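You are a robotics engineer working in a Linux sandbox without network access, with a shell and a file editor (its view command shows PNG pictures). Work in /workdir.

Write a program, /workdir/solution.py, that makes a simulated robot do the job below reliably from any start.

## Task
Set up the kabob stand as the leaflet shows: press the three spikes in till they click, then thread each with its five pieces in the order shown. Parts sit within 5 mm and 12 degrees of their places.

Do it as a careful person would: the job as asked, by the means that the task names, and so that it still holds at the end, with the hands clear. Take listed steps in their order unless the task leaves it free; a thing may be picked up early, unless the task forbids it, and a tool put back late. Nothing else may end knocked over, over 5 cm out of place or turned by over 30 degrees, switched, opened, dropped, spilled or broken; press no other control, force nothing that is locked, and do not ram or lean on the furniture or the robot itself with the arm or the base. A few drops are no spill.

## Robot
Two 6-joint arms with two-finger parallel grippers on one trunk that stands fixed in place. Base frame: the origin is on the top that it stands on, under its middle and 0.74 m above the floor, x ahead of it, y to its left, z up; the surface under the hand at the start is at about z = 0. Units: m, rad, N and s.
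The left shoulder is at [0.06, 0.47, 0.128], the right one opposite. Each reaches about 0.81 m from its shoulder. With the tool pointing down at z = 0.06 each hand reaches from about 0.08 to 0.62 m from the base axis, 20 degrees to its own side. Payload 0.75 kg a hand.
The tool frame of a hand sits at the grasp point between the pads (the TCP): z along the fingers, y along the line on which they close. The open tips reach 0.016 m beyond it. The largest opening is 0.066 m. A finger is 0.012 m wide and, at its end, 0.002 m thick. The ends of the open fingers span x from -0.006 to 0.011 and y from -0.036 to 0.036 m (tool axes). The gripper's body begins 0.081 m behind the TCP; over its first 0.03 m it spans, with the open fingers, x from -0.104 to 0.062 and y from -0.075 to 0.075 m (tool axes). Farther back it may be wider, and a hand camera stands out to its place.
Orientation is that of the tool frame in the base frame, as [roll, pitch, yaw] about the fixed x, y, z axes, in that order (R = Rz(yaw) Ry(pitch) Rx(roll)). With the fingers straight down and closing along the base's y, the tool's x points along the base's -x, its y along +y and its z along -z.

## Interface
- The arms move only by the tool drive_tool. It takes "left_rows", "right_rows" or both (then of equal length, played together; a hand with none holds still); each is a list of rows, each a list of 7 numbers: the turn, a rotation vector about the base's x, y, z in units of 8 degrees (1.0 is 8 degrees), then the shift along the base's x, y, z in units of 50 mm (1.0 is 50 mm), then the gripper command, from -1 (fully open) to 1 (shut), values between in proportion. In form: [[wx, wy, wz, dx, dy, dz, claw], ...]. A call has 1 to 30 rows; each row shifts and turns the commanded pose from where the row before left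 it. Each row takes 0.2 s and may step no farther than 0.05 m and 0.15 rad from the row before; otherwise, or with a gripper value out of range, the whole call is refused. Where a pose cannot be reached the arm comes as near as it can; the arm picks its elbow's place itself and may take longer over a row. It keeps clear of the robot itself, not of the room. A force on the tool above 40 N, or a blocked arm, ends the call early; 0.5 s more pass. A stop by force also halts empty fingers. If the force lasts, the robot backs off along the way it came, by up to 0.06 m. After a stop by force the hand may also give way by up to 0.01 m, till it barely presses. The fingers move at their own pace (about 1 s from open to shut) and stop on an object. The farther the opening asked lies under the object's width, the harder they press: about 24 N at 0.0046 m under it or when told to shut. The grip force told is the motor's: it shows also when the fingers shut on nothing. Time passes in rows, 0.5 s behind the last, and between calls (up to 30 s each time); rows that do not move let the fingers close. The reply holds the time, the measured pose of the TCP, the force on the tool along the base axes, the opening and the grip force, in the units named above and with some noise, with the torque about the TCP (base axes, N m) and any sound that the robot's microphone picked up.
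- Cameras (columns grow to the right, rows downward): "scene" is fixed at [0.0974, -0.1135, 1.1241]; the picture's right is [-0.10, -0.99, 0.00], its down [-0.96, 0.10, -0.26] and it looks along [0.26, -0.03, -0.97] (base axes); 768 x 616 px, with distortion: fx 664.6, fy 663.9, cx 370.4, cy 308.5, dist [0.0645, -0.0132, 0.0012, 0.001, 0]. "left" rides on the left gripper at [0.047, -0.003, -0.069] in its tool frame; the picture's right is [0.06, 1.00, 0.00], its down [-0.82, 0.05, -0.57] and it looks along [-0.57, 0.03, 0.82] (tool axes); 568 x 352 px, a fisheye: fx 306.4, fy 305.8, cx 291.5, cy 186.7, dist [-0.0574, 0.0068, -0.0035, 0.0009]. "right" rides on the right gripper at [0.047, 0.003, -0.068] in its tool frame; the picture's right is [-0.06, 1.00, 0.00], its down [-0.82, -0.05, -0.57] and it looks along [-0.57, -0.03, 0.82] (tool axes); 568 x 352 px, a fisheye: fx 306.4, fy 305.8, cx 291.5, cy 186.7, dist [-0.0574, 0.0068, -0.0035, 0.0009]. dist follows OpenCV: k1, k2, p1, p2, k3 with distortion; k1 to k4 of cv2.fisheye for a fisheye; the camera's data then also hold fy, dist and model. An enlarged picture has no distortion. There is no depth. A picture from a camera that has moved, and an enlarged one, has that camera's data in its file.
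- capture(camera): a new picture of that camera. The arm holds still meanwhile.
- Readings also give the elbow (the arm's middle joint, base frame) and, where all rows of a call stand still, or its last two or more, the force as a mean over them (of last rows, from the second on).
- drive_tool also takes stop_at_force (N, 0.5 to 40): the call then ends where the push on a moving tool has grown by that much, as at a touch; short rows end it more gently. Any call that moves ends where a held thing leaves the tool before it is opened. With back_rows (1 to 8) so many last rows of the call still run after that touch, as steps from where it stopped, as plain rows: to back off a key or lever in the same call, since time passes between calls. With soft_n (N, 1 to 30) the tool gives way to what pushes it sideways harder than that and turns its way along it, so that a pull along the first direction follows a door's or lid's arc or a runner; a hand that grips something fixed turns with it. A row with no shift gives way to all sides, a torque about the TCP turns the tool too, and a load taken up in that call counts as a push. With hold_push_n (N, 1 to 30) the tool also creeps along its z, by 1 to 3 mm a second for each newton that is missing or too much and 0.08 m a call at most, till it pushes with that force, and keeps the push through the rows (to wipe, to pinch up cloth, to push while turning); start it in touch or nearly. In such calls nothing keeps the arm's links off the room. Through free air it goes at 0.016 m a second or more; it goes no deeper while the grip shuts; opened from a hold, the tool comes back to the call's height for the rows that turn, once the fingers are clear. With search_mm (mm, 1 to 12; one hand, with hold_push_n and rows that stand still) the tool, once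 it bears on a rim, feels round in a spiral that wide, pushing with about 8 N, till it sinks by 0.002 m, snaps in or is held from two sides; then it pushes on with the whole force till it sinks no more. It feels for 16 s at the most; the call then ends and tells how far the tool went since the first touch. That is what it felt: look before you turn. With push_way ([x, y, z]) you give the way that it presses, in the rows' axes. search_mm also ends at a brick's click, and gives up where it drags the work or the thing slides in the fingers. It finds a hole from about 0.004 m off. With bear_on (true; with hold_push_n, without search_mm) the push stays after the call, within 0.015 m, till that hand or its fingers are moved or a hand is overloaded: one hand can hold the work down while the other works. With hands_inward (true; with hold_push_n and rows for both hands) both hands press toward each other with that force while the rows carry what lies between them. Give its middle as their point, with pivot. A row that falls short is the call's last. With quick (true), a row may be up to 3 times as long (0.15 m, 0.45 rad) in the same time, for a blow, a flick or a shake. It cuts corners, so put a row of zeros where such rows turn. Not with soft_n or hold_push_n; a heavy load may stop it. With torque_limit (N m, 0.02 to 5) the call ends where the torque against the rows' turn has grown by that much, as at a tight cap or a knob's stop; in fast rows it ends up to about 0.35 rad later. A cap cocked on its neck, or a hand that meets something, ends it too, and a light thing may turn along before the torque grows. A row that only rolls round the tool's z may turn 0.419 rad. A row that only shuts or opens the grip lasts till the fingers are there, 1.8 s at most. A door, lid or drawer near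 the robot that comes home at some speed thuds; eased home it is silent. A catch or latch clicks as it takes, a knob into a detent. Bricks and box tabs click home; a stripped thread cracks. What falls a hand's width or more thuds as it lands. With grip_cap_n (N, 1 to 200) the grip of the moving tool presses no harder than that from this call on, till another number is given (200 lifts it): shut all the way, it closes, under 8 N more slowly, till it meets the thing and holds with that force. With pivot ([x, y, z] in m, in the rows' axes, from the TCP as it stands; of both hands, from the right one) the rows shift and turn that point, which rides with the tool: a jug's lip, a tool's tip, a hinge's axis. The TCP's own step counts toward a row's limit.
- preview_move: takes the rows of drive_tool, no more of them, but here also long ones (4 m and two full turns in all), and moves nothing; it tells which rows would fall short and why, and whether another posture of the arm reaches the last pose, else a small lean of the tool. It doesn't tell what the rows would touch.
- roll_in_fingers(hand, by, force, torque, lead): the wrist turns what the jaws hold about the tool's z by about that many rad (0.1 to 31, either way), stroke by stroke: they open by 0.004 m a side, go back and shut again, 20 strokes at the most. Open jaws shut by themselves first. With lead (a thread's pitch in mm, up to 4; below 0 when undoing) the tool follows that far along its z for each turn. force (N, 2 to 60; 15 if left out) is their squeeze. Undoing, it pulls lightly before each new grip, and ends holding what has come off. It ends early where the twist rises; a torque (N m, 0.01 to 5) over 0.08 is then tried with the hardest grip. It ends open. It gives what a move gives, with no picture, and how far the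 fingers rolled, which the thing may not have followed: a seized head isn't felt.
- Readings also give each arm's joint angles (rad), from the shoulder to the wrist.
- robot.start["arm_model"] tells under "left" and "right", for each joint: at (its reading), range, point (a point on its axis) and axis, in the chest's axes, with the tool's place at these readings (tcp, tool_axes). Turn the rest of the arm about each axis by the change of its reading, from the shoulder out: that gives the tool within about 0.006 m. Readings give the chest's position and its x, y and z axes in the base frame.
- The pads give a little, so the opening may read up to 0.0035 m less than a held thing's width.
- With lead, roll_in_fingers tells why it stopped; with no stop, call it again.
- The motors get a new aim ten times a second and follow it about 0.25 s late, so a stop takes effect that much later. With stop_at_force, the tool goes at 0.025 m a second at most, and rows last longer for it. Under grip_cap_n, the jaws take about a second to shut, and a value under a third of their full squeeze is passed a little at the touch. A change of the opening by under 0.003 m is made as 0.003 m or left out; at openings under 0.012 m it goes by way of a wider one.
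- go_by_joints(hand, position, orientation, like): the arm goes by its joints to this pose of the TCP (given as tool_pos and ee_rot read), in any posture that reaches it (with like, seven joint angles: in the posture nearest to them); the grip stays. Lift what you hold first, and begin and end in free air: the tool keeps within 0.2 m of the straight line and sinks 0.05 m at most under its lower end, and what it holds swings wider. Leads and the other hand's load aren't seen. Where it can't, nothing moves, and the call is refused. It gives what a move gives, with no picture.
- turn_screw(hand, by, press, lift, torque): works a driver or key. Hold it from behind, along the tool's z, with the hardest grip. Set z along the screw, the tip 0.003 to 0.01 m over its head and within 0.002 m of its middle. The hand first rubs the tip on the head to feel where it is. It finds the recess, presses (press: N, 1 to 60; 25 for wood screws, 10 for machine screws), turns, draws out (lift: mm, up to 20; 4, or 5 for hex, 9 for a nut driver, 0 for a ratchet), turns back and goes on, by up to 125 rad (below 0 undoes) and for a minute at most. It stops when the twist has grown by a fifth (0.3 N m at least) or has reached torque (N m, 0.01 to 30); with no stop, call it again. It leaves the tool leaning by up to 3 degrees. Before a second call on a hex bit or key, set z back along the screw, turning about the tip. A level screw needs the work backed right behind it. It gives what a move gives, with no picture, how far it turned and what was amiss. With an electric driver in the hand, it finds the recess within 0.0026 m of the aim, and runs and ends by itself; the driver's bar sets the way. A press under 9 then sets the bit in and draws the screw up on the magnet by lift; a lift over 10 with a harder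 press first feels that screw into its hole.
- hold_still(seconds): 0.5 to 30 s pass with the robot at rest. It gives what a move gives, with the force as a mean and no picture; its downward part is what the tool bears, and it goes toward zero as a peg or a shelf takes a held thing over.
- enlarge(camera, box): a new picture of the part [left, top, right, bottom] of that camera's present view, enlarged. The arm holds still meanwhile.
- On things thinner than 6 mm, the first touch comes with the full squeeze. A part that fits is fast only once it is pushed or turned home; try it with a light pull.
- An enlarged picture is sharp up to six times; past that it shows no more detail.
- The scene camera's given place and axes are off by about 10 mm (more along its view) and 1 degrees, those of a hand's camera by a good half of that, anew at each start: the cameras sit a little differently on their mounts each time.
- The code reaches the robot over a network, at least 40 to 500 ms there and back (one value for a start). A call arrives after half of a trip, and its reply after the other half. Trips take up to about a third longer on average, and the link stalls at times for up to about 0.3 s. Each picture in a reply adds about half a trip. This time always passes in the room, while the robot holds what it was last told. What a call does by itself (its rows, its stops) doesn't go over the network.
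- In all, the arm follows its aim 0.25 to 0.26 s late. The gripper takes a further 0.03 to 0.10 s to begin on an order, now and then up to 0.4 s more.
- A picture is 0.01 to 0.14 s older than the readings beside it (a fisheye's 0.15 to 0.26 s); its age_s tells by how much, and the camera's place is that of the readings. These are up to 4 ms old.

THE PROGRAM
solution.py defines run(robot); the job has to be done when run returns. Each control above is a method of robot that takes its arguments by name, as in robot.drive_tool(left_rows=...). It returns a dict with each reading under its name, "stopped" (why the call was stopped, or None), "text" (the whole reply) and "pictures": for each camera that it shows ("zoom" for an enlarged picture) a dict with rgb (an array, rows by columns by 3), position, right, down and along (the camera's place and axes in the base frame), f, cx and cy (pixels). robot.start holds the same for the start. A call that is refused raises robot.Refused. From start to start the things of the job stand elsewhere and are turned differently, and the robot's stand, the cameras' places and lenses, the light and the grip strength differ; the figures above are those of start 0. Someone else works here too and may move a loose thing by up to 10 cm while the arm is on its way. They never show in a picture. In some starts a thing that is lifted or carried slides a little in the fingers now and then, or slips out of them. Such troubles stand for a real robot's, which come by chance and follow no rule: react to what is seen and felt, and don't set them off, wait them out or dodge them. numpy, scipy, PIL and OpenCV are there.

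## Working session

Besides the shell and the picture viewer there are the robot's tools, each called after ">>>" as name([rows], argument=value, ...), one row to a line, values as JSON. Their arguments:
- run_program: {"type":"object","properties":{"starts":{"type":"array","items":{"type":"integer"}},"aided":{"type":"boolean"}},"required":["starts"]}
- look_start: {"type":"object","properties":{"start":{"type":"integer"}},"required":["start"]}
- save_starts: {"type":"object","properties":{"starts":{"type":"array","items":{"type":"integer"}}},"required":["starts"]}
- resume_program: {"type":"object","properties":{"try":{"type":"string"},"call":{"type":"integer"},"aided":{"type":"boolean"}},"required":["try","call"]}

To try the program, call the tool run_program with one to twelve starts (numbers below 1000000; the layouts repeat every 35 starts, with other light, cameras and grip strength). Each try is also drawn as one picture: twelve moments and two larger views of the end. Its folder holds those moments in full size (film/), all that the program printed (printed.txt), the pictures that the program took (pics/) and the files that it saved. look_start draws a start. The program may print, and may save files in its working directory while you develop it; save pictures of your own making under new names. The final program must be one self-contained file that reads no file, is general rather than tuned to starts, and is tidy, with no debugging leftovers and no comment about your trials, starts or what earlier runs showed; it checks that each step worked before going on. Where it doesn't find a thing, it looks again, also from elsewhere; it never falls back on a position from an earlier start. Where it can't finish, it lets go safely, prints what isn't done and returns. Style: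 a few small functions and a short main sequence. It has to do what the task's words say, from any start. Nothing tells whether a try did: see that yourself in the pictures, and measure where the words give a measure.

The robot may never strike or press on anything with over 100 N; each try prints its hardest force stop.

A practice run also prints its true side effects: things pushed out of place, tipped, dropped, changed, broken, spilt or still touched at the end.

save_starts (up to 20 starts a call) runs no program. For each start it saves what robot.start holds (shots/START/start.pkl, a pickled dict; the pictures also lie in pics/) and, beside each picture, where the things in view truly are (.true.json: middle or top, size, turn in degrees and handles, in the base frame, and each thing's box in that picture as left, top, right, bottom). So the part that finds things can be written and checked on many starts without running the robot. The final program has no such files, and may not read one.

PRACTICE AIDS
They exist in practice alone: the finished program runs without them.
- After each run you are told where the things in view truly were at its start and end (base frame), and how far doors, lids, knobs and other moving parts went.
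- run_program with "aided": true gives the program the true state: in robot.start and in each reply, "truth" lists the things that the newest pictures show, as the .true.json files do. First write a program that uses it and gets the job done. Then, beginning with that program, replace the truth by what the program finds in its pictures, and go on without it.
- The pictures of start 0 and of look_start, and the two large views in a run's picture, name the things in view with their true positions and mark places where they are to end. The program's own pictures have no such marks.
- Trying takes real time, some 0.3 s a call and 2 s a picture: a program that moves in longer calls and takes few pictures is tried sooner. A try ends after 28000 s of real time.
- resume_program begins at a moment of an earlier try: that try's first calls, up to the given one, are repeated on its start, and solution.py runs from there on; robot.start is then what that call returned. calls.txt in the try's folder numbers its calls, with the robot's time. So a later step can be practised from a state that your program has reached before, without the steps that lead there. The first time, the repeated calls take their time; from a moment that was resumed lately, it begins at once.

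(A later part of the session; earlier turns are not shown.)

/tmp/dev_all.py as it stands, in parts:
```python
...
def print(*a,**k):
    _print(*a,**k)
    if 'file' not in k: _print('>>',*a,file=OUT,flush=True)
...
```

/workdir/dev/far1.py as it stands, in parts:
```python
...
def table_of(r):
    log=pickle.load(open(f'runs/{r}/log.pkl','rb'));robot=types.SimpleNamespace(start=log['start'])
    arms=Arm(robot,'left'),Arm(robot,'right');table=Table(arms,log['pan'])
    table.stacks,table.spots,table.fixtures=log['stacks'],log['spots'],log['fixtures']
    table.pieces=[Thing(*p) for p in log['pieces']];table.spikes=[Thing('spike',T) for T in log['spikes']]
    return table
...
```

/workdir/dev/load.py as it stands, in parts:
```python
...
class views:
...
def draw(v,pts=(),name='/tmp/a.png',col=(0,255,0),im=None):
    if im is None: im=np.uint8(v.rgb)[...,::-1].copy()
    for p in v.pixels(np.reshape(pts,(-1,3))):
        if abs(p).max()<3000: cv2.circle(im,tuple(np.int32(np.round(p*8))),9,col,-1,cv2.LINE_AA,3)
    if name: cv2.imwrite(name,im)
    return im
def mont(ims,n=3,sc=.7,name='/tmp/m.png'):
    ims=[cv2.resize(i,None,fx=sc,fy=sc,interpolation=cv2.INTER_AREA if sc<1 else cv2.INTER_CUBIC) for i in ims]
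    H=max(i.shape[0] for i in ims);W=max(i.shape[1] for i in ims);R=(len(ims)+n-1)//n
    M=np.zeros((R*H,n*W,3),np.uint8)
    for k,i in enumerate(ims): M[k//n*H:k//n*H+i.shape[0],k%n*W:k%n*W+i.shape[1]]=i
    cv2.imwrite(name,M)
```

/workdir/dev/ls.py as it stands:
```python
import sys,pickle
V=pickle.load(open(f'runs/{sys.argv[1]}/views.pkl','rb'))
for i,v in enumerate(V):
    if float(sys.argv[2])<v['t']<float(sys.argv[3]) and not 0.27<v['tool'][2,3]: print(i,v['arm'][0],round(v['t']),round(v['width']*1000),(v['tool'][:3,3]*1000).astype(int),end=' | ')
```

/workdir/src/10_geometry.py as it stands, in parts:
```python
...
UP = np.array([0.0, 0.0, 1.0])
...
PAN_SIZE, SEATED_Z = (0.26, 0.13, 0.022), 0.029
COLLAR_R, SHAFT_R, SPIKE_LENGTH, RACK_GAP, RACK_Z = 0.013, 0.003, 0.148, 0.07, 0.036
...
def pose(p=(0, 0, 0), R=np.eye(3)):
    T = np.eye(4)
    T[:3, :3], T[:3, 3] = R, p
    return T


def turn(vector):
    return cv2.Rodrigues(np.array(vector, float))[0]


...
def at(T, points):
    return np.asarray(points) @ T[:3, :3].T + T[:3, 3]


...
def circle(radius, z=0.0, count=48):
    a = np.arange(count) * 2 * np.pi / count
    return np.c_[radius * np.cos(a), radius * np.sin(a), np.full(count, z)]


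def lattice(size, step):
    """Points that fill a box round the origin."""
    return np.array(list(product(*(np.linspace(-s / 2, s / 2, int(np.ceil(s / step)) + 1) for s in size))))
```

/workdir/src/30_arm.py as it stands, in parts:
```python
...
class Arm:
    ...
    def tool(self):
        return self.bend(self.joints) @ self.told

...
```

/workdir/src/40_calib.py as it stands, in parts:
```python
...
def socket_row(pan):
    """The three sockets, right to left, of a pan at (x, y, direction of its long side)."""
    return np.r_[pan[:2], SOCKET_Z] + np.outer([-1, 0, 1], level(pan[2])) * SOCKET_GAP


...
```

>>> run_program(starts=[1229,1226,1227,1228,1231,1232,1234,1235,1236,1237])

```text
start 1229: the program ran to its end; ended at 2290 s after 1513 calls; force stops 0; side effects: none; picture: runs/040_start1229/film.png
truly, at the start (base frame, m): iron drip pan middle [0.311, -0.196, 0.013], turned -88.0 degrees; zucchini wheel middle [0.438, -0.413, 0.014], turned -97.0 degrees; beef meatball middle [0.46, 0.033, 0.016], turned -151.0 degrees; red onion wheel middle [0.281, -0.449, 0.013], turned 173.0 degrees; paneer cube middle [0.226, 0.299, 0.018], turned 60.0 degrees; yellow tomato middle [0.097, -0.237, 0.015], turned 37.0 degrees; red onion wheel middle [0.34, -0.485, 0.013], turned -88.0 degrees; paneer cube middle [0.179, 0.223, 0.019], turned 23.0 degrees; yellow tomato middle [0.218, -0.451, 0.019], turned 63.0 degrees; zucchini wheel middle [0.54, -0.529, 0.01], turned 51.0 degrees; beef meatball middle [0.368, 0.167, 0.028], turned -87.0 degrees; zucchini wheel middle [0.442, -0.234, 0.01], turned -79.0 degrees; beef meatball middle [0.177, 0.166, 0.016], turned -49.0 degrees; red onion wheel middle [0.148, -0.587, 0.009], turned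 45.0 degrees; paneer cube middle [0.169, -0.218, 0.013], turned 146.0 degrees; yellow tomato middle [0.465, -0.659, 0.015], turned 86.0 degrees
truly, at the end (base frame, m): iron drip pan middle [0.311, -0.195, 0.013], turned -88.0 degrees; zucchini wheel middle [0.449, -0.413, 0.014], turned -98.0 degrees; beef meatball middle [0.313, -0.275, 0.065], turned 178.0 degrees; red onion wheel middle [0.313, -0.275, 0.09], turned -106.0 degrees; paneer cube middle [0.226, 0.299, 0.018], turned 59.0 degrees; yellow tomato middle [0.097, -0.237, 0.015], turned 37.0 degrees; red onion wheel middle [0.311, -0.195, 0.038], turned -53.0 degrees; paneer cube middle [0.178, 0.223, 0.019], turned 22.0 degrees; yellow tomato middle [0.31, -0.195, 0.086], turned 6.0 degrees; zucchini wheel middle [0.313, -0.275, 0.039], turned 155.0 degrees; beef meatball middle [0.309, -0.116, 0.065], turned -92.0 degrees; zucchini wheel middle [0.308, -0.115, 0.039], turned -165.0 degrees; beef meatball middle [0.177, 0.166, 0.016], turned -49.0 degrees; red onion wheel middle [0.148, -0.587, 0.009], turned 45.0 degrees; paneer cube middle [0.31, -0.195, 0.059], turned 1.0 degrees; yellow tomato middle [0.465, -0.659, 0.015], turned 86.0 degrees
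the zucchini has moved
the fingers met something beside the meatball
the fingers met something beside the onion
the fingers met something beside the onion
the fingers met something beside the onion
the fingers met something beside the onion
the fingers met something beside the onion
the onion is not on its spike; looking again
the fingers met something beside the onion
the fingers met something beside the onion
the fingers met something beside the tomato
no onion is seen that can be taken; looking again
no onion is seen that can be taken; looking again
no onion is seen that can be taken; looking again
no onion is seen that can be taken; looking again
no onion is seen that can be taken; looking again
stopped: no onion is seen that can be taken
not done at the right socket: paneer, tomato
not done at the middle socket: zucchini, meatball
not done at the left socket: onion, paneer, tomato

start 1226: the program ran to its end; ended at 1657 s after 1454 calls; force stops 0; side effects: none; picture: runs/040_start1226/film.png
truly, at the start (base frame, m): iron drip pan middle [0.345, -0.105, 0.013], turned -83.0 degrees; zucchini wheel middle [0.488, -0.363, 0.014], turned -97.0 degrees; beef meatball middle [0.6, 0.224, 0.016], turned 121.0 degrees; red onion wheel middle [0.419, -0.595, 0.009], turned 114.0 degrees; paneer cube middle [0.2, 0.097, 0.013], turned -5.0 degrees; yellow tomato middle [0.655, -0.372, 0.015], turned 98.0 degrees; red onion wheel middle [0.39, -0.435, 0.013], turned -88.0 degrees; paneer cube middle [0.438, 0.338, 0.018], turned 137.0 degrees; yellow tomato middle [0.335, -0.438, 0.019], turned -109.0 degrees; zucchini wheel middle [0.317, -0.298, 0.01], turned 8.0 degrees; beef meatball middle [0.39, 0.207, 0.028], turned -94.0 degrees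; zucchini wheel middle [0.49, -0.079, 0.01], turned -92.0 degrees; beef meatball middle [0.539, 0.297, 0.016], turned -99.0 degrees; red onion wheel middle [0.467, -0.191, 0.009], turned -10.0 degrees; paneer cube middle [0.308, 0.278, 0.025], turned -136.0 degrees; yellow tomato middle [0.517, -0.484, 0.019], turned -54.0 degrees
truly, at the end (base frame, m): iron drip pan middle [0.344, -0.103, 0.013], turned -83.0 degrees; zucchini wheel middle [0.354, -0.182, 0.039], turned -100.0 degrees; beef meatball middle [0.345, -0.103, 0.136], turned 130.0 degrees; red onion wheel middle [0.353, -0.183, 0.09], turned -110.0 degrees; paneer cube middle [0.344, -0.102, 0.058], turned -83.0 degrees; yellow tomato middle [0.335, -0.024, 0.138], turned 108.0 degrees; red onion wheel middle [0.344, -0.103, 0.038], turned -105.0 degrees; paneer cube middle [0.334, -0.023, 0.111], turned 97.0 degrees; yellow tomato middle [0.345, -0.103, 0.085], turned -35.0 degrees; zucchini wheel middle [0.344, -0.103, 0.11], turned -3.0 degrees; beef meatball middle [0.353, -0.183, 0.065], turned -102.0 degrees; zucchini wheel middle [0.334, -0.023, 0.039], turned -150.0 degrees; beef meatball middle [0.334, -0.023, 0.065], turned -180.0 degrees; red onion wheel middle [0.335, -0.023, 0.09], turned 44.0 degrees; paneer cube middle [0.353, -0.182, 0.111], turned 98.0 degrees; yellow tomato middle [0.354, -0.183, 0.138], turned -22.0 degrees
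the fingers met something beside the zucchini
done: three spikes clicked in, five pieces seen seated on each

start 1227: the program ran to its end; ended at 2059 s after 1761 calls; force stops 0; side effects: none; picture: runs/040_start1227/film.png
truly, at the start (base frame, m): iron drip pan middle [0.39, -0.142, 0.013], turned -88.0 degrees; zucchini wheel middle [0.484, -0.355, 0.014], turned -101.0 degrees; beef meatball middle [0.274, 0.049, 0.016], turned -145.0 degrees; red onion wheel middle [0.501, -0.135, 0.009], turned 165.0 degrees; paneer cube middle [0.262, 0.264, 0.025], turned 178.0 degrees; yellow tomato middle [0.264, -0.37, 0.019], turned -168.0 degrees; red onion wheel middle [0.382, -0.421, 0.013], turned -92.0 degrees; paneer cube middle [0.324, 0.234, 0.025], turned -149.0 degrees; yellow tomato middle [0.331, -0.55, 0.015], turned 14.0 degrees; zucchini wheel middle [0.504, -0.431, 0.014], turned 45.0 degrees; beef meatball middle [0.408, 0.203, 0.028], turned -88.0 degrees; zucchini wheel middle [0.689, -0.446, 0.01], turned -76.0 degrees; beef meatball middle [0.261, -0.132, 0.016], turned 101.0 degrees; red onion wheel middle [0.316, -0.486, 0.013], turned -21.0 degrees; paneer cube middle [0.364, 0.291, 0.025], turned 30.0 degrees; yellow tomato middle [0.569, -0.561, 0.015], turned -157.0 degrees
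truly, at the end (base frame, m): iron drip pan middle [0.39, -0.142, 0.013], turned -88.0 degrees; zucchini wheel middle [0.387, -0.062, 0.039], turned -154.0 degrees; beef meatball middle [0.39, -0.142, 0.136], turned 163.0 degrees; red onion wheel middle [0.388, -0.062, 0.09], turned -174.0 degrees; paneer cube middle [0.393, -0.222, 0.111], turned 2.0 degrees; yellow tomato middle [0.388, -0.062, 0.138], turned -106.0 degrees; red onion wheel middle [0.39, -0.142, 0.038], turned -64.0 degrees; paneer cube middle [0.39, -0.142, 0.058], turned 92.0 degrees; yellow tomato middle [0.391, -0.142, 0.085], turned -8.0 degrees; zucchini wheel middle [0.391, -0.142, 0.11], turned 96.0 degrees; beef meatball middle [0.388, -0.062, 0.065], turned -79.0 degrees; zucchini wheel middle [0.393, -0.222, 0.039], turned -6.0 degrees; beef meatball middle [0.394, -0.221, 0.065], turned 141.0 degrees; red onion wheel middle [0.394, -0.221, 0.09], turned 64.0 degrees; paneer cube middle [0.388, -0.062, 0.111], turned 2.0 degrees; yellow tomato middle [0.393, -0.222, 0.138], turned -100.0 degrees
a paneer is not where it was seen; looking again
a paneer is not where it was seen; looking again
a paneer is not where it was seen; looking again
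a paneer is not where it was seen; looking again
done: three spikes clicked in, five pieces seen seated on each

start 1228: the program ran to its end; ended at 1767 s after 1500 calls; force stops 0; side effects: none; picture: runs/040_start1228/film.png
truly, at the start (base frame, m): iron drip pan middle [0.403, -0.149, 0.013], turned -88.0 degrees; zucchini wheel middle [0.488, -0.363, 0.014], turned -97.0 degrees; beef meatball middle [0.282, 0.301, 0.028], turned -44.0 degrees; red onion wheel middle [0.263, -0.274, 0.009], turned 87.0 degrees; paneer cube middle [0.197, 0.079, 0.018], turned 117.0 degrees; yellow tomato middle [0.144, -0.336, 0.015], turned -78.0 degrees; red onion wheel middle [0.39, -0.435, 0.013], turned -88.0 degrees; paneer cube middle [0.391, 0.358, 0.013], turned 53.0 degrees; yellow tomato middle [0.308, -0.525, 0.019], turned 32.0 degrees; zucchini wheel middle [0.226, -0.494, 0.01], turned -23.0 degrees; beef meatball middle [0.397, 0.18, 0.028], turned -93.0 degrees; zucchini wheel middle [0.636, -0.445, 0.01], turned -150.0 degrees; beef meatball middle [0.235, 0.203, 0.028], turned -179.0 degrees; red onion wheel middle [0.329, -0.404, 0.013], turned 105.0 degrees; paneer cube middle [0.266, -0.034, 0.013], turned -51.0 degrees; yellow tomato middle [0.473, -0.49, 0.019], turned -81.0 degrees
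truly, at the end (base frame, m): iron drip pan middle [0.403, -0.149, 0.013], turned -88.0 degrees; zucchini wheel middle [0.403, -0.15, 0.11], turned -95.0 degrees; beef meatball middle [0.4, -0.07, 0.065], turned -36.0 degrees; red onion wheel middle [0.4, -0.069, 0.09], turned 72.0 degrees; paneer cube middle [0.402, -0.149, 0.058], turned -87.0 degrees; yellow tomato middle [0.4, -0.07, 0.138], turned -175.0 degrees; red onion wheel middle [0.404, -0.23, 0.09], turned -27.0 degrees; paneer cube middle [0.401, -0.069, 0.111], turned -87.0 degrees; yellow tomato middle [0.404, -0.23, 0.138], turned 115.0 degrees; zucchini wheel middle [0.4, -0.069, 0.039], turned -82.0 degrees; beef meatball middle [0.405, -0.229, 0.065], turned -87.0 degrees; zucchini wheel middle [0.405, -0.229, 0.039], turned -52.0 degrees; beef meatball middle [0.403, -0.15, 0.136], turned 123.0 degrees; red onion wheel middle [0.403, -0.15, 0.038], turned 115.0 degrees; paneer cube middle [0.404, -0.229, 0.111], turned -88.0 degrees; yellow tomato middle [0.403, -0.149, 0.085], turned -109.0 degrees
the zucchini has left its place in the hand
the onion has moved
done: three spikes clicked in, five pieces seen seated on each

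start 1231: the program ran to its end; ended at 1863 s after 1603 calls; force stops 0; side effects: none; picture: runs/040_start1231/film.png
truly, at the start (base frame, m): iron drip pan middle [0.324, -0.17, 0.013], turned -90.0 degrees; zucchini wheel middle [0.438, -0.413, 0.014], turned -97.0 degrees; beef meatball middle [0.166, 0.299, 0.016], turned -108.0 degrees; red onion wheel middle [0.322, -0.652, 0.009], turned -39.0 degrees; paneer cube middle [0.259, -0.002, 0.013], turned 71.0 degrees; yellow tomato middle [0.506, -0.422, 0.016], turned -107.0 degrees; red onion wheel middle [0.34, -0.485, 0.013], turned -88.0 degrees; paneer cube middle [0.363, 0.048, 0.025], turned -157.0 degrees; yellow tomato middle [0.169, -0.238, 0.015], turned -33.0 degrees; zucchini wheel middle [0.197, -0.326, 0.01], turned 98.0 degrees; beef meatball middle [0.37, 0.145, 0.028], turned -88.0 degrees; zucchini wheel middle [0.223, -0.541, 0.014], turned 10.0 degrees; beef meatball middle [0.16, 0.06, 0.016], turned 69.0 degrees; red onion wheel middle [0.243, -0.464, 0.013], turned 155.0 degrees; paneer cube middle [0.348, 0.282, 0.018], turned -141.0 degrees; yellow tomato middle [0.613, -0.526, 0.015], turned 92.0 degrees
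truly, at the end (base frame, m): iron drip pan middle [0.324, -0.17, 0.013], turned -90.0 degrees; zucchini wheel middle [0.324, -0.17, 0.11], turned -98.0 degrees; beef meatball middle [0.324, -0.09, 0.065], turned 174.0 degrees; red onion wheel middle [0.323, -0.25, 0.09], turned 72.0 degrees; paneer cube middle [0.324, -0.25, 0.111], turned 89.0 degrees; yellow tomato middle [0.325, -0.169, 0.085], turned -113.0 degrees; red onion wheel middle [0.323, -0.17, 0.038], turned -56.0 degrees; paneer cube middle [0.323, -0.17, 0.058], turned 180.0 degrees; yellow tomato middle [0.324, -0.091, 0.138], turned -88.0 degrees; zucchini wheel middle [0.323, -0.09, 0.039], turned 136.0 degrees; beef meatball middle [0.325, -0.17, 0.136], turned -144.0 degrees; zucchini wheel middle [0.324, -0.25, 0.039], turned 140.0 degrees; beef meatball middle [0.324, -0.25, 0.065], turned 19.0 degrees; red onion wheel middle [0.324, -0.089, 0.09], turned -102.0 degrees; paneer cube middle [0.324, -0.09, 0.111], turned 90.0 degrees; yellow tomato middle [0.324, -0.25, 0.138], turned 158.0 degrees
the zucchini has moved
the fingers met something beside the zucchini
the fingers met something beside the meatball
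a meatball is not where it was seen; looking again
the fingers met something beside the onion
done: three spikes clicked in, five pieces seen seated on each

start 1232: the program ran to its end; ended at 2102 s after 1418 calls; force stops 0; side effects: none; picture: runs/040_start1232/film.png
truly, at the start (base frame, m): iron drip pan middle [0.374, 0.08, 0.013], turned -90.0 degrees; zucchini wheel middle [0.488, -0.163, 0.014], turned -97.0 degrees; beef meatball middle [0.322, 0.552, 0.016], turned 116.0 degrees; red onion wheel middle [0.606, -0.218, 0.009], turned 144.0 degrees; paneer cube middle [0.229, 0.21, 0.013], turned -131.0 degrees; yellow tomato middle [0.216, 0.129, 0.015], turned -9.0 degrees; red onion wheel middle [0.39, -0.235, 0.013], turned -88.0 degrees; paneer cube middle [0.431, 0.544, 0.013], turned -55.0 degrees; yellow tomato middle [0.13, -0.137, 0.015], turned -45.0 degrees; zucchini wheel middle [0.252, -0.045, 0.01], turned -11.0 degrees; beef meatball middle [0.409, 0.382, 0.028], turned -91.0 degrees; zucchini wheel middle [0.671, -0.316, 0.01], turned -8.0 degrees; beef meatball middle [0.487, 0.001, 0.016], turned 142.0 degrees; red onion wheel middle [0.486, -0.265, 0.013], turned 48.0 degrees; paneer cube middle [0.505, 0.18, 0.013], turned 64.0 degrees; yellow tomato middle [0.203, -0.112, 0.015], turned 111.0 degrees
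truly, at the end (base frame, m): iron drip pan middle [0.373, 0.081, 0.013], turned -90.0 degrees; zucchini wheel middle [0.373, 0.081, 0.11], turned -88.0 degrees; beef meatball middle [0.373, 0.161, 0.065], turned 54.0 degrees; red onion wheel middle [0.373, 0.081, 0.038], turned -137.0 degrees; paneer cube middle [0.373, 0.08, 0.058], turned 2.0 degrees; yellow tomato middle [0.373, 0.161, 0.138], turned 96.0 degrees; red onion wheel middle [0.374, 0.16, 0.09], turned -107.0 degrees; paneer cube middle [0.373, 0.161, 0.111], turned -90.0 degrees; yellow tomato middle [0.373, 0.002, 0.138], turned -49.0 degrees; zucchini wheel middle [0.373, 0.161, 0.039], turned 4.0 degrees; beef meatball middle [0.373, 0.081, 0.136], turned -109.0 degrees; zucchini wheel middle [0.372, 0.001, 0.039], turned 67.0 degrees; beef meatball middle [0.372, 0.001, 0.065], turned -171.0 degrees; red onion wheel middle [0.373, 0.001, 0.09], turned 118.0 degrees; paneer cube middle [0.373, 0.001, 0.111], turned 91.0 degrees; yellow tomato middle [0.373, 0.081, 0.085], turned -141.0 degrees
the zucchini has moved
done: three spikes clicked in, five pieces seen seated on each

start 1234: the program ran to its end; ended at 1621 s after 1405 calls; force stops 0; side effects: none; picture: runs/040_start1234/film.png
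truly, at the start (base frame, m): iron drip pan middle [0.398, -0.058, 0.013], turned -79.0 degrees; zucchini wheel middle [0.488, -0.313, 0.014], turned -97.0 degrees; beef meatball middle [0.597, 0.184, 0.016], turned -166.0 degrees; red onion wheel middle [0.504, -0.245, 0.009], turned 125.0 degrees; paneer cube middle [0.402, 0.371, 0.025], turned 157.0 degrees; yellow tomato middle [0.148, -0.278, 0.015], turned 13.0 degrees; red onion wheel middle [0.39, -0.385, 0.013], turned -88.0 degrees; paneer cube middle [0.272, -0.009, 0.013], turned -107.0 degrees; yellow tomato middle [0.325, -0.362, 0.019], turned -141.0 degrees; zucchini wheel middle [0.251, -0.538, 0.01], turned -149.0 degrees; beef meatball middle [0.397, 0.257, 0.028], turned -90.0 degrees; zucchini wheel middle [0.322, -0.434, 0.014], turned -89.0 degrees; beef meatball middle [0.569, 0.374, 0.016], turned 54.0 degrees; red onion wheel middle [0.503, -0.459, 0.013], turned 151.0 degrees; paneer cube middle [0.261, -0.068, 0.013], turned 116.0 degrees; yellow tomato middle [0.407, -0.548, 0.015], turned -166.0 degrees
truly, at the end (base frame, m): iron drip pan middle [0.397, -0.058, 0.013], turned -79.0 degrees; zucchini wheel middle [0.382, 0.021, 0.039], turned -137.0 degrees; beef meatball middle [0.412, -0.137, 0.065], turned 58.0 degrees; red onion wheel middle [0.382, 0.021, 0.09], turned 133.0 degrees; paneer cube middle [0.382, 0.02, 0.111], turned 100.0 degrees; yellow tomato middle [0.382, 0.021, 0.138], turned -79.0 degrees; red onion wheel middle [0.398, -0.057, 0.038], turned -57.0 degrees; paneer cube middle [0.397, -0.057, 0.058], turned -170.0 degrees; yellow tomato middle [0.398, -0.058, 0.085], turned -102.0 degrees; zucchini wheel middle [0.412, -0.136, 0.039], turned -96.0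 degrees; beef meatball middle [0.397, -0.058, 0.136], turned -70.0 degrees; zucchini wheel middle [0.397, -0.058, 0.11], turned -59.0 degrees; beef meatball middle [0.383, 0.021, 0.065], turned 27.0 degrees; red onion wheel middle [0.412, -0.136, 0.09], turned -107.0 degrees; paneer cube middle [0.412, -0.136, 0.111], turned 11.0 degrees; yellow tomato middle [0.412, -0.137, 0.138], turned -76.0 degrees
done: three spikes clicked in, five pieces seen seated on each

start 1235: the program ran to its end; ended at 1722 s after 1533 calls; force stops 0; side effects: none; picture: runs/040_start1235/film.png
truly, at the start (base frame, m): iron drip pan middle [0.402, -0.189, 0.013], turned -96.0 degrees; zucchini wheel middle [0.477, -0.398, 0.014], turned -97.0 degrees; beef meatball middle [0.293, 0.202, 0.028], turned 113.0 degrees; red onion wheel middle [0.19, -0.618, 0.009], turned 29.0 degrees; paneer cube middle [0.581, 0.247, 0.013], turned -73.0 degrees; yellow tomato middle [0.201, -0.122, 0.015], turned 134.0 degrees; red onion wheel middle [0.378, -0.469, 0.013], turned -88.0 degrees; paneer cube middle [0.272, 0.283, 0.013], turned 172.0 degrees; yellow tomato middle [0.208, -0.304, 0.015], turned -110.0 degrees; zucchini wheel middle [0.208, -0.228, 0.01], turned -130.0 degrees; beef meatball middle [0.42, 0.145, 0.028], turned -88.0 degrees; zucchini wheel middle [0.591, -0.492, 0.01], turned -129.0 degrees; beef meatball middle [0.28, 0.002, 0.016], turned 105.0 degrees; red onion wheel middle [0.461, -0.541, 0.013], turned -87.0 degrees; paneer cube middle [0.442, 0.003, 0.013], turned -164.0 degrees; yellow tomato middle [0.322, -0.383, 0.019], turned 106.0 degrees
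truly, at the end (base frame, m): iron drip pan middle [0.402, -0.189, 0.013], turned -96.0 degrees; zucchini wheel middle [0.401, -0.19, 0.11], turned -103.0 degrees; beef meatball middle [0.41, -0.11, 0.065], turned 52.0 degrees; red onion wheel middle [0.393, -0.269, 0.09], turned 146.0 degrees; paneer cube middle [0.402, -0.19, 0.058], turned 174.0 degrees; yellow tomato middle [0.41, -0.11, 0.138], turned 28.0 degrees; red onion wheel middle [0.41, -0.111, 0.09], turned -59.0 degrees; paneer cube middle [0.41, -0.109, 0.111], turned 174.0 degrees; yellow tomato middle [0.401, -0.19, 0.085], turned 152.0 degrees; zucchini wheel middle [0.41, -0.11, 0.039], turned 104.0 degrees; beef meatball middle [0.402, -0.189, 0.136], turned -156.0 degrees; zucchini wheel middle [0.392, -0.269, 0.039], turned -75.0 degrees; beef meatball middle [0.393, -0.269, 0.065], turned 72.0 degrees; red onion wheel middle [0.401, -0.19, 0.038], turned -30.0 degrees; paneer cube middle [0.393, -0.269, 0.111], turned 173.0 degrees; yellow tomato middle [0.392, -0.269, 0.138], turned 40.0 degrees
the right arm was stopped on its way: stopped in row 7 (right hand): the held thing left the tool; the commanded pose is now the measured one
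done: three spikes clicked in, five pieces seen seated on each

start 1236: the program ran to its end; ended at 2070 s after 1767 calls; force stops 0; side effects: none; picture: runs/040_start1236/film.png
truly, at the start (base frame, m): iron drip pan middle [0.341, -0.115, 0.013], turned -91.0 degrees; zucchini wheel middle [0.488, -0.363, 0.014], turned -97.0 degrees; beef meatball middle [0.584, 0.277, 0.016], turned 114.0 degrees; red onion wheel middle [0.284, -0.368, 0.013], turned -124.0 degrees; paneer cube middle [0.444, 0.322, 0.02], turned -142.0 degrees; yellow tomato middle [0.277, -0.434, 0.019], turned 25.0 degrees; red onion wheel middle [0.39, -0.435, 0.013], turned -88.0 degrees; paneer cube middle [0.343, 0.365, 0.013], turned -38.0 degrees; yellow tomato middle [0.558, -0.562, 0.015], turned -114.0 degrees; zucchini wheel middle [0.47, -0.252, 0.01], turned -14.0 degrees; beef meatball middle [0.412, 0.198, 0.028], turned -90.0 degrees; zucchini wheel middle [0.165, -0.197, 0.01], turned -73.0 degrees; beef meatball middle [0.344, 0.24, 0.028], turned -157.0 degrees; red onion wheel middle [0.265, -0.607, 0.009], turned 109.0 degrees; paneer cube middle [0.23, -0.195, 0.013], turned 42.0 degrees; yellow tomato middle [0.178, -0.295, 0.015], turned -158.0 degrees
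truly, at the end (base frame, m): iron drip pan middle [0.341, -0.115, 0.013], turned -91.0 degrees; zucchini wheel middle [0.341, -0.114, 0.11], turned 155.0 degrees; beef meatball middle [0.342, -0.035, 0.065], turned 48.0 degrees; red onion wheel middle [0.343, -0.034, 0.09], turned -54.0 degrees; paneer cube middle [0.34, -0.115, 0.058], turned 178.0 degrees; yellow tomato middle [0.34, -0.115, 0.085], turned 65.0 degrees; red onion wheel middle [0.34, -0.115, 0.038], turned -159.0 degrees; paneer cube middle [0.343, -0.034, 0.111], turned -180.0 degrees; yellow tomato middle [0.339, -0.195, 0.138], turned -33.0 degrees; zucchini wheel middle [0.339, -0.194, 0.039], turned -88.0 degrees; beef meatball middle [0.339, -0.194, 0.065], turned -82.0 degrees; zucchini wheel middle [0.343, -0.034, 0.039], turned -68.0 degrees; beef meatball middle [0.341, -0.115, 0.136], turned -156.0 degrees; red onion wheel middle [0.339, -0.195, 0.09], turned -141.0 degrees; paneer cube middle [0.339, -0.195, 0.111], turned 94.0 degrees; yellow tomato middle [0.342, -0.034, 0.138], turned 148.0 degrees
a zucchini is not where it was seen; looking again
the right arm was stopped on its way: stopped in row 6 (right hand): the held thing left the tool; the commanded pose is now the measured one
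the fingers met something beside the paneer
a paneer is not where it was seen; looking again
done: three spikes clicked in, five pieces seen seated on each

start 1237: the program ran to its end; ended at 1458 s after 821 calls; force stops 2, the hardest at 48 N; side effects: none; picture: runs/040_start1237/film.png
truly, at the start (base frame, m): iron drip pan middle [0.329, -0.172, 0.013], turned -89.0 degrees; zucchini wheel middle [0.438, -0.413, 0.014], turned -97.0 degrees; beef meatball middle [0.278, 0.002, 0.016], turned 23.0 degrees; red onion wheel middle [0.451, -0.293, 0.009], turned 84.0 degrees; paneer cube middle [0.202, 0.153, 0.025], turned 60.0 degrees; yellow tomato middle [0.535, -0.56, 0.015], turned 33.0 degrees; red onion wheel middle [0.34, -0.485, 0.013], turned -88.0 degrees; paneer cube middle [0.29, 0.202, 0.025], turned -172.0 degrees; yellow tomato middle [0.106, -0.632, 0.015], turned 167.0 degrees; zucchini wheel middle [0.455, -0.213, 0.01], turned -138.0 degrees; beef meatball middle [0.366, 0.154, 0.028], turned -87.0 degrees; zucchini wheel middle [0.604, -0.47, 0.01], turned -81.0 degrees; beef meatball middle [0.36, 0.221, 0.028], turned 66.0 degrees; red onion wheel middle [0.154, -0.344, 0.009], turned -15.0 degrees; paneer cube middle [0.247, 0.309, 0.013], turned 109.0 degrees; yellow tomato middle [0.178, -0.222, 0.015], turned 149.0 degrees
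truly, at the end (base frame, m): iron drip pan middle [0.291, -0.221, 0.013], turned -90.0 degrees; zucchini wheel middle [0.438, -0.413, 0.014], turned -97.0 degrees; beef meatball middle [0.278, 0.002, 0.016], turned 23.0 degrees; red onion wheel middle [0.451, -0.293, 0.009], turned 84.0 degrees; paneer cube middle [0.202, 0.153, 0.025], turned 60.0 degrees; yellow tomato middle [0.535, -0.56, 0.015], turned 33.0 degrees; red onion wheel middle [0.34, -0.485, 0.013], turned -88.0 degrees; paneer cube middle [0.29, 0.202, 0.025], turned -173.0 degrees; yellow tomato middle [0.106, -0.632, 0.015], turned 167.0 degrees; zucchini wheel middle [0.455, -0.213, 0.01], turned -138.0 degrees; beef meatball middle [0.366, 0.154, 0.028], turned -87.0 degrees; zucchini wheel middle [0.604, -0.47, 0.01], turned -81.0 degrees; beef meatball middle [0.36, 0.221, 0.028], turned 66.0 degrees; red onion wheel middle [0.154, -0.344, 0.009], turned -15.0 degrees; paneer cube middle [0.247, 0.309, 0.013], turned 109.0 degrees; yellow tomato middle [0.178, -0.222, 0.015], turned 149.0 degrees
the spike does not get into its socket; looking again
a socket is not where it was seen; looking again
a socket is not where it was seen; looking again
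a socket is not where it was seen; looking again
a socket is not where it was seen; looking again
stopped: a socket is not where it was seen
not done at the right socket: spike, zucchini, meatball, onion, paneer, tomato
not done at the middle socket: spike, onion, paneer, tomato, zucchini, meatball
not done at the left socket: spike, zucchini, meatball, onion, paneer, tomato
```

```bash
cd /workdir; sed -n 1,34p runs/040_start1237/log.txt | cut -c1-160; cat dev/d.py
```

```text
right 20 [ 0.2  0.3 -0.3 -4.1 -0.5  0.7] [0.4 3.2 3.7] [ 0.4  0.1 -0.5] miss [0.22 0.45 0.7 ] [0.24 0.48 0.22 0.04] [ 0.3354 -0.1788  1.5816]
left 11 [-0.6 -0.8  0.3  1.8 -2.3  1.2] [  3.2   4.9 -12.1] [ 0.8 -0.1 -0.3] miss [0.17 0.3  0.52] [0.13 0.1  0.03 0.01] [ 0.3347 -0.1752  1.5816]
  inspect spike left [0.0001 0.     0.0035] [-0.011  0.004  1.   ] 0.94
  inspect spike right [ 0.0026 -0.0007  0.0027] [-0.002  0.011  1.   ] 0.96
SPIKE 0 0 right [50. 46. -0.]
  socket [-0.8  0.1  2.4] 1.0
  pregrasp [-0.8 -0.4  3.5] 0.97
  grip [-0.9 -1.3 -2.8] 0.0046 32.9
  in hand [-0.8  1.1 -0.4] [-0.1  0.   0.1] 0.62 0.0046
  in hand [0.2 0.3 0.2] [ 0.1  0.2 -0.1] 0.63 0.0046
  pressed False [-7.3 -0.9 38.1] [ 0.3369 -0.2575  0.0441]
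  in hand [-4.8 -0.1 -4. ] [-0.   0.3  0. ] 0.28 0.0046
  in hand [21.7 -1.  21.2] [ 0.3  0.3 -0.3] 0.42 0.0046
  pressed False [-7.2 -5.3 36.4] [ 0.3474 -0.2417  0.0342]
  in hand [ 2.5 -0.6  3. ] [ 0.1  0.1 -0.1] 0.39 0.0046
  in hand [3.  0.3 3.3] [-0.   0.2  0. ] 0.41 0.0046
  pressed False [-9.6 -8.5 36.4] [ 0.3378 -0.2639  0.0344]
  in hand [2.9 0.3 3.2] [ 0.1 -0.1 -0.1] 0.38 0.0046
  in hand [ 3.1 -1.4  3.2] [-0.2 -0.1  0.2] 0.42 0.0046
  in hand [10.8  0.4 10.6] [-0.1  0.1  0.1] 0.4 0.0046
  in hand [10.6 -0.4 10.3] [ 0.2 -0.3 -0.1] 0.43 0.0046
  pressed False [-8.9 -6.5 38.6] [ 0.3298 -0.2555  0.0341]
  in hand [ 2.9 -1.4  3.2] [-0.1 -0.   0.1] 0.42 0.0046
>> the spike does not get into its socket; looking again
  guess [0.47  0.07  0.029] [ 0.33  0.94 -0.05] 0.33
  inspect spike left [-0.0033 -0.0045  0.0048] [ 0.318  0.947 -0.044] 0.64
  inspect spike left [-0.0108 -0.0129  0.0073] [ 0.357  0.932 -0.068] 0.75
  inspect spike left [ 0.0022 -0.0026  0.002 ] [ 0.321  0.944 -0.079] 0.88
  from three sides [0.471 0.068 0.03 ] [ 0.341  0.936 -0.087] 0.75
SPIKE 0 1 left [ 0. 52.  0.]
  socket [ 0.8  8.8 -1. ] 0.18
  socket [12.6 -4.6  1.9] 0.32
>> a socket is not where it was seen; looking again
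  inspect spike left [-0.0005  0.0001  0.0005] [-0.01   0.003  1.   ] 0.95
import sys,re
a,b=float(sys.argv[2]),float(sys.argv[3])
for l in open(f'/workdir/runs/{sys.argv[1]}/drives.txt'):
    if a<=float(l.split()[0])<=b:
        g=re.findall(r'\[([^\]]*)\]',l);f=lambda s:' '.join(str(round(float(x))) for x in s.replace(',',' ').split())
        rest=re.sub(r'\[[^\]]*\]','|',l).split('|')
        print(*l.split()[:2],f(g[0]),'L',f(g[1]),'F',f(g[3]),rest[4].strip(),g[4] if len(sys.argv)>4 else '',rest[5].strip())
```

```bash
cd /workdir && grep -n "stopped in\|heard" runs/040_start1237/drives.txt | cut -c1-230
```

```text
239:528.9 r [ 351.7 -244.9   38.2] lead [0] [0] [-0.5 -1.1  0.5] 0.0048 32.9 [0.52, 0.021, 0.0, 2.553, 2.278, 0.339, -2.496] stopped in row 1 (right hand): the force on the tool passed its limit at 48 N (the readings are from afte
300:626.3 r [ 322.8 -266.7   30.5] lead [0] [0] [-1.2 -1.4  3.4] 0.0046 33.2 [1.075, 0.119, 0.0, 2.41, -1.199, 0.81, 2.265] stopped in row 2 (right hand): the force on the tool passed its limit at 44 N (the readings are from after
```

```bash
cd /workdir && python3 dev/d.py 040_start1237 425 560 | cut -c1-110 | sed 's/L 0 //' | awk '{printf "%s | ", $0} NR%3==0{print ""}'; python3 dev/ls.py 040_start1237 400 700
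```

```text
425.7 r 447 69 254 F 7 9 3 0.0046 32.9   | 427.0 r 445 65 267 F 0 1 -2 0.0046 33.3   | 430.2 r 324 -264 295 F 3 1 1 0.0046 32.9   | 
431.4 r 328 -258 281 F 1 1 2 0.0046 33.3   | 433.0 r 328 -257 218 F 0 1 1 0.0046 33.4   | 434.6 r 333 -258 179 F 0 -1 2 0.0046 33.4   | 
436.2 r 333 -258 139 F 0 -1 0 0.0046 32.3   | 437.5 r 336 -260 122 F 0 1 1 0.0046 32.6   | 438.8 r 336 -260 117 F 0 1 1 0.0046 33.1   | 
440.3 r 336 -260 117 F 0 1 1 0.0046 32.8   | 443.1 r 335 -260 93 F 0 0 2 0.0046 33.2   | 444.3 r 338 -262 91 F 1 0 1 0.0046 32.9   | 
445.5 r 338 -261 86 F 0 1 1 0.0046 32.7   | 446.7 r 337 -260 81 F 1 1 2 0.0046 33.1   | 447.9 r 338 -262 77 F 1 0 1 0.0046 33.0   | 
449.1 r 338 -261 71 F 1 0 1 0.0046 33.2   | 450.2 r 338 -261 66 F 1 0 2 0.0046 32.8   | 451.5 r 338 -263 63 F 0 1 1 0.0046 33.0   | 
452.6 r 339 -264 60 F 0 0 1 0.0046 33.4   | 454.0 r 338 -264 56 F 0 0 2 0.0046 32.6   | 455.4 r 339 -263 55 F -4 -3 10 0.0046 33.1   | 
456.9 r 340 -263 55 F -6 -3 17 0.0046 32.6   | 458.2 r 340 -262 54 F -5 -3 19 0.0046 33.6   | 459.6 r 340 -261 54 F -7 -1 25 0.0046 32.8   | 
461.0 r 341 -261 53 F -4 0 25 0.0046 32.8   | 462.4 r 341 -259 51 F -4 -2 28 0.0046 33.5   | 463.8 r 341 -259 50 F -6 -1 32 0.0046 32.6   | 
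465.2 r 342 -258 50 F -7 -1 38 0.0046 33.3   | 467.0 r 342 -257 50 F 0 1 5 0.0046 33.2   | 468.2 r 339 -257 55 F 0 -1 -3 0.0046 32.8   | 
469.6 r 342 -256 83 F 1 0 -3 0.0046 32.7   | 471.2 r 342 -256 133 F 1 0 -4 0.0046 32.9   | 472.7 r 342 -256 134 F 1 0 -3 0.0046 32.7   | 
476.5 r 346 -255 278 F 0 0 -4 0.0046 33.0   | 478.8 r 330 -256 283 F 3 1 1 0.0046 32.3   | 480.1 r 326 -257 274 F 3 2 0 0.0046 32.7   | 
481.6 r 324 -259 216 F 0 -1 1 0.0046 33.0   | 482.8 r 327 -259 210 F -1 1 1 0.0046 32.9   | 484.6 r 329 -259 171 F -1 0 1 0.0046 33.2   | 
486.1 r 331 -262 131 F 0 0 2 0.0046 33.6   | 487.5 r 330 -261 115 F 1 0 1 0.0046 33.1   | 488.9 r 330 -261 115 F 1 0 1 0.0046 32.7   | 
491.7 r 332 -262 88 F 1 0 0 0.0046 32.8   | 492.8 r 333 -264 86 F 1 0 0 0.0046 32.5   | 493.9 r 334 -264 82 F 1 -1 2 0.0046 33.3   | 
495.2 r 332 -263 77 F 0 2 0 0.0046 32.9   | 496.4 r 334 -263 71 F 0 1 1 0.0046 33.0   | 497.5 r 335 -265 66 F 0 0 1 0.0046 33.1   | 
498.7 r 336 -265 62 F 1 0 0 0.0046 32.9   | 499.9 r 335 -264 59 F 0 0 2 0.0046 33.5   | 501.1 r 334 -264 58 F -1 1 0 0.0046 32.8   | 
502.4 r 334 -263 54 F 1 0 0 0.0046 33.8   | 503.9 r 335 -264 50 F 0 1 1 0.0046 32.9   | 505.2 r 336 -263 48 F -1 -2 7 0.0046 32.9   | 
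506.6 r 337 -263 47 F 1 0 11 0.0046 32.9   | 508.1 r 337 -262 47 F -4 -3 14 0.0046 33.3   | 509.4 r 339 -260 46 F -1 0 16 0.0046 32.6   | 
510.8 r 339 -259 45 F -1 2 20 0.0046 33.7   | 512.1 r 341 -257 44 F 2 2 20 0.0046 32.5   | 513.4 r 343 -256 42 F -1 1 24 0.0046 33.0   | 
514.8 r 344 -255 42 F -1 1 28 0.0048 32.9   | 516.2 r 345 -253 41 F 2 4 26 0.0051 33.2   | 518.0 r 347 -251 41 F -8 -6 11 0.0046 32.9   | 
519.5 r 347 -251 40 F -8 -7 16 0.0048 32.8   | 520.8 r 348 -249 40 F -8 -4 17 0.0048 33.5   | 522.3 r 348 -249 40 F -5 -4 20 0.0048 33.1   | 
523.6 r 348 -249 40 F -6 -4 25 0.0048 33.3   | 525.0 r 349 -248 39 F -6 -1 27 0.0051 33.2   | 526.3 r 350 -247 39 F -3 0 27 0.0051 33.4   | 
527.8 r 351 -245 38 F -7 -5 36 0.0048 32.8   | 528.9 r 352 -245 38 F 0 -1 0 0.0048 32.9  stopped in row 1 (right hand): the force on the tool passed its  | 530.2 r 352 -246 45 F 1 0 -3 0.0046 32.9  stops so far: 1, the hardest at 48 N | 
531.7 r 350 -244 74 F 2 0 -3 0.0046 33.3  stops so far: 1, the hardest at 48 N | 533.4 r 350 -242 124 F 0 1 -4 0.0046 32.6  stops so far: 1, the hardest at 48 N | 534.8 r 351 -242 125 F 0 1 -3 0.0046 32.8  stops so far: 1, the hardest at 48 N | 
538.6 r 356 -239 272 F 0 0 -3 0.0046 33.2  stops so far: 1, the hardest at 48 N | 542.0 r 328 -260 278 F -3 -1 -2 0.0046 33.1  stops so far: 1, the hardest at 48 N | 543.6 r 335 -258 223 F 0 -1 1 0.0046 33.9  stops so far: 1, the hardest at 48 N | 
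545.2 r 335 -257 185 F 1 0 1 0.0046 32.9  stops so far: 1, the hardest at 48 N | 546.8 r 337 -257 146 F 1 1 1 0.0046 32.7  stops so far: 1, the hardest at 48 N | 548.2 r 337 -257 127 F 1 0 2 0.0046 33.2  stops so far: 1, the hardest at 48 N | 
549.4 r 339 -259 120 F 1 0 1 0.0046 33.3  stops so far: 1, the hardest at 48 N | 550.8 r 339 -259 119 F 0 0 1 0.0046 32.8  stops so far: 1, the hardest at 48 N | 553.8 r 339 -259 94 F 0 0 1 0.0046 32.6  stops so far: 1, the hardest at 48 N | 
555.1 r 340 -259 90 F 0 0 2 0.0046 33.7  stops so far: 1, the hardest at 48 N | 556.3 r 340 -258 84 F 0 1 1 0.0046 33.3  stops so far: 1, the hardest at 48 N | 557.4 r 340 -259 79 F 1 0 2 0.0046 32.8  stops so far: 1, the hardest at 48 N | 
558.6 r 343 -260 74 F 0 -1 0 0.0046 33.1  stops so far: 1, the hardest at 48 N | 559.7 r 342 -260 69 F 1 0 1 0.0046 33.0  stops so far: 1, the hardest at 48 N | 67 r 407 24 [457  75  84] | 68 r 421 5 [461  74 130] | 69 r 440 5 [ 334 -263  109] | 70 r 473 5 [ 341 -258  126] | 71 r 489 5 [ 330 -261  111] | 72 r 535 5 [ 351 -241  122] | 73 r 551 5 [ 336 -263  110] | 74 r 582 5 [ 341 -264  118] | 75 r 602 5 [ 327 -256  109] | 76 r 632 5 [ 330 -255  124] | 77 r 647 5 [ 329 -254  109] | 78 r 678 5 [ 330 -256  120] | 
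```

```bash
cd /workdir && cat > /tmp/a.py <<'P'
import sys;sys.path.insert(0,'dev')
from far1 import *
V=views('040_start1237');ims=[]
for i in (68,69,70,71,72,73):
    v=V[i];T=v.tool@V.D[i]['tag'][1]
    ims.append(draw(v,at(T,np.r_[circle(COLLAR_R),np.outer(np.arange(0,.15,.01),UP)]),None))
mont(ims,3,.85)
P
python3 /tmp/a.py; grep -h "pressed" runs/03[289]*/log.txt runs/040*/log.txt | grep True | awk '{print $NF}' | tr -d ']' | sort -n | awk '{a[NR]=$1} END{print NR,a[1],a[int(NR/4)],a[int(NR/2)],a[int(3*NR/4)],a[NR]}'; grep "pressed False" runs/03[2389]*/log.txt runs/040*/log.txt | cut -c6-120
```

```text
72  0.0473 0.0497 0.0511 0.0638
039_start1186/log.txt:  pressed False [-6.3 -4.9 35.2] [ 0.3668 -0.2194  0.0567]
040_start1237/log.txt:  pressed False [-7.3 -0.9 38.1] [ 0.3369 -0.2575  0.0441]
040_start1237/log.txt:  pressed False [-7.2 -5.3 36.4] [ 0.3474 -0.2417  0.0342]
040_start1237/log.txt:  pressed False [-9.6 -8.5 36.4] [ 0.3378 -0.2639  0.0344]
040_start1237/log.txt:  pressed False [-8.9 -6.5 38.6] [ 0.3298 -0.2555  0.0341]
```

View /tmp/m.png

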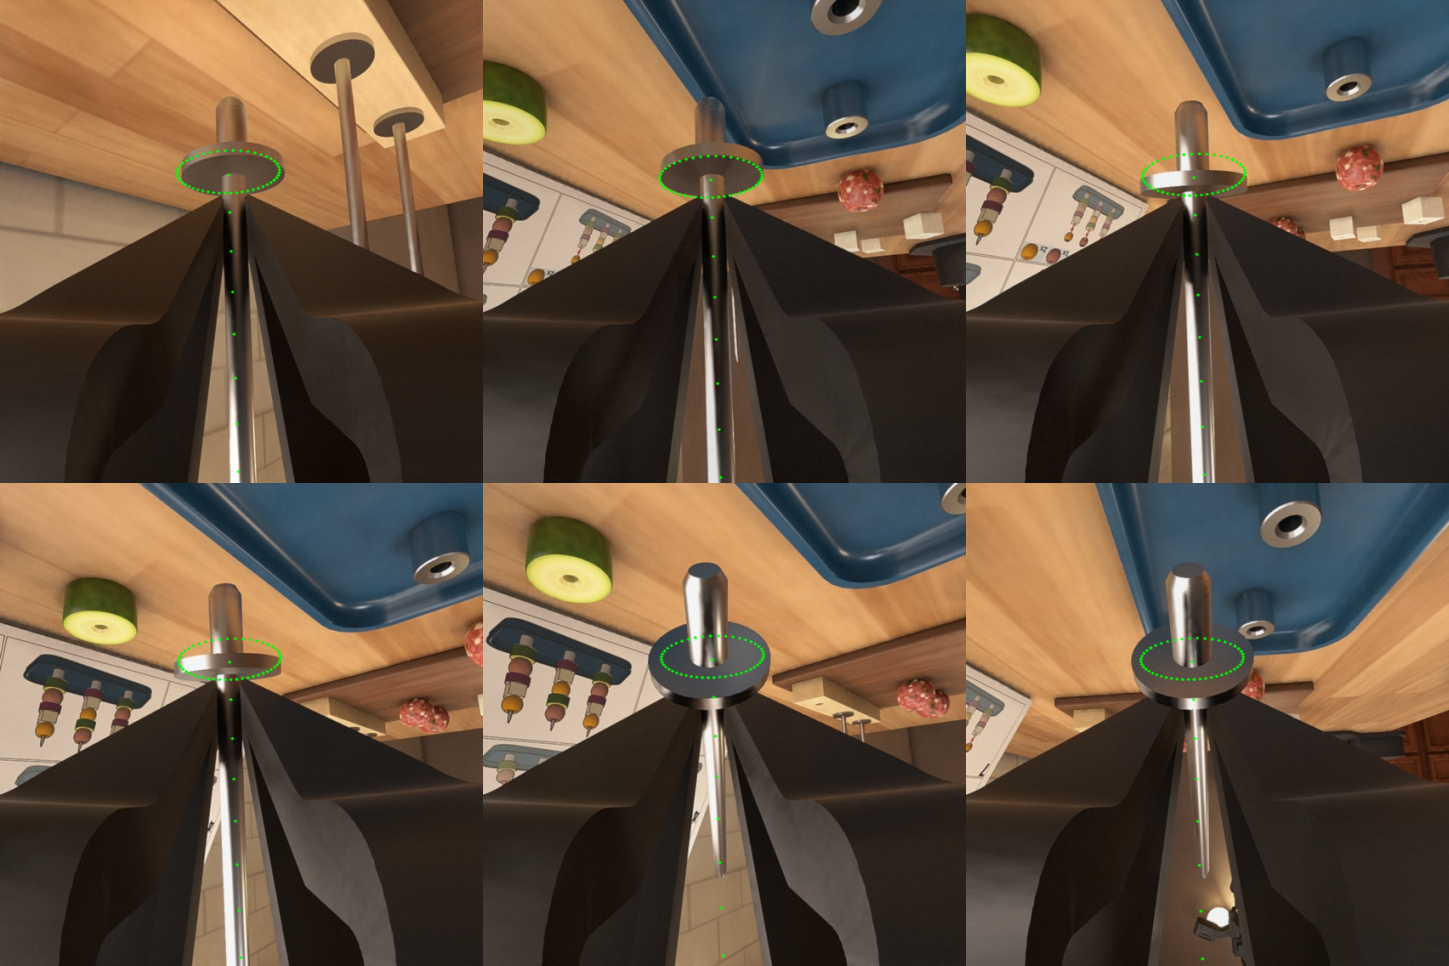

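```bash
cd /workdir && cat > /tmp/a.py <<'P'
import sys;sys.path.insert(0,'dev')
from far1 import *
V=views('040_start1237');t=table_of('040_start1237');ims=[]
def rim(p):
    r=lattice((*PAN_SIZE[:2],0),.008);r=r[(abs(r[:,:2])>np.array(PAN_SIZE[:2])/2-.001).any(1)]
    return np.concatenate([at(pose([*p[:2],.022],turn(p[2]*UP)),r)]+[s+circle(.011,0,16) for s in socket_row(p)])
new=t.pan+[-.038,-.049,-.017]
for i in (66,69,73):
    v=V[i];im=draw(v,rim(t.pan),None);ims.append(draw(v,rim(new),None,(0,0,255),im));print(i,v.t)
mont(ims,3,.85)
P
python3 /tmp/a.py
```

```text
66 382.2
69 440.3
73 550.8
```

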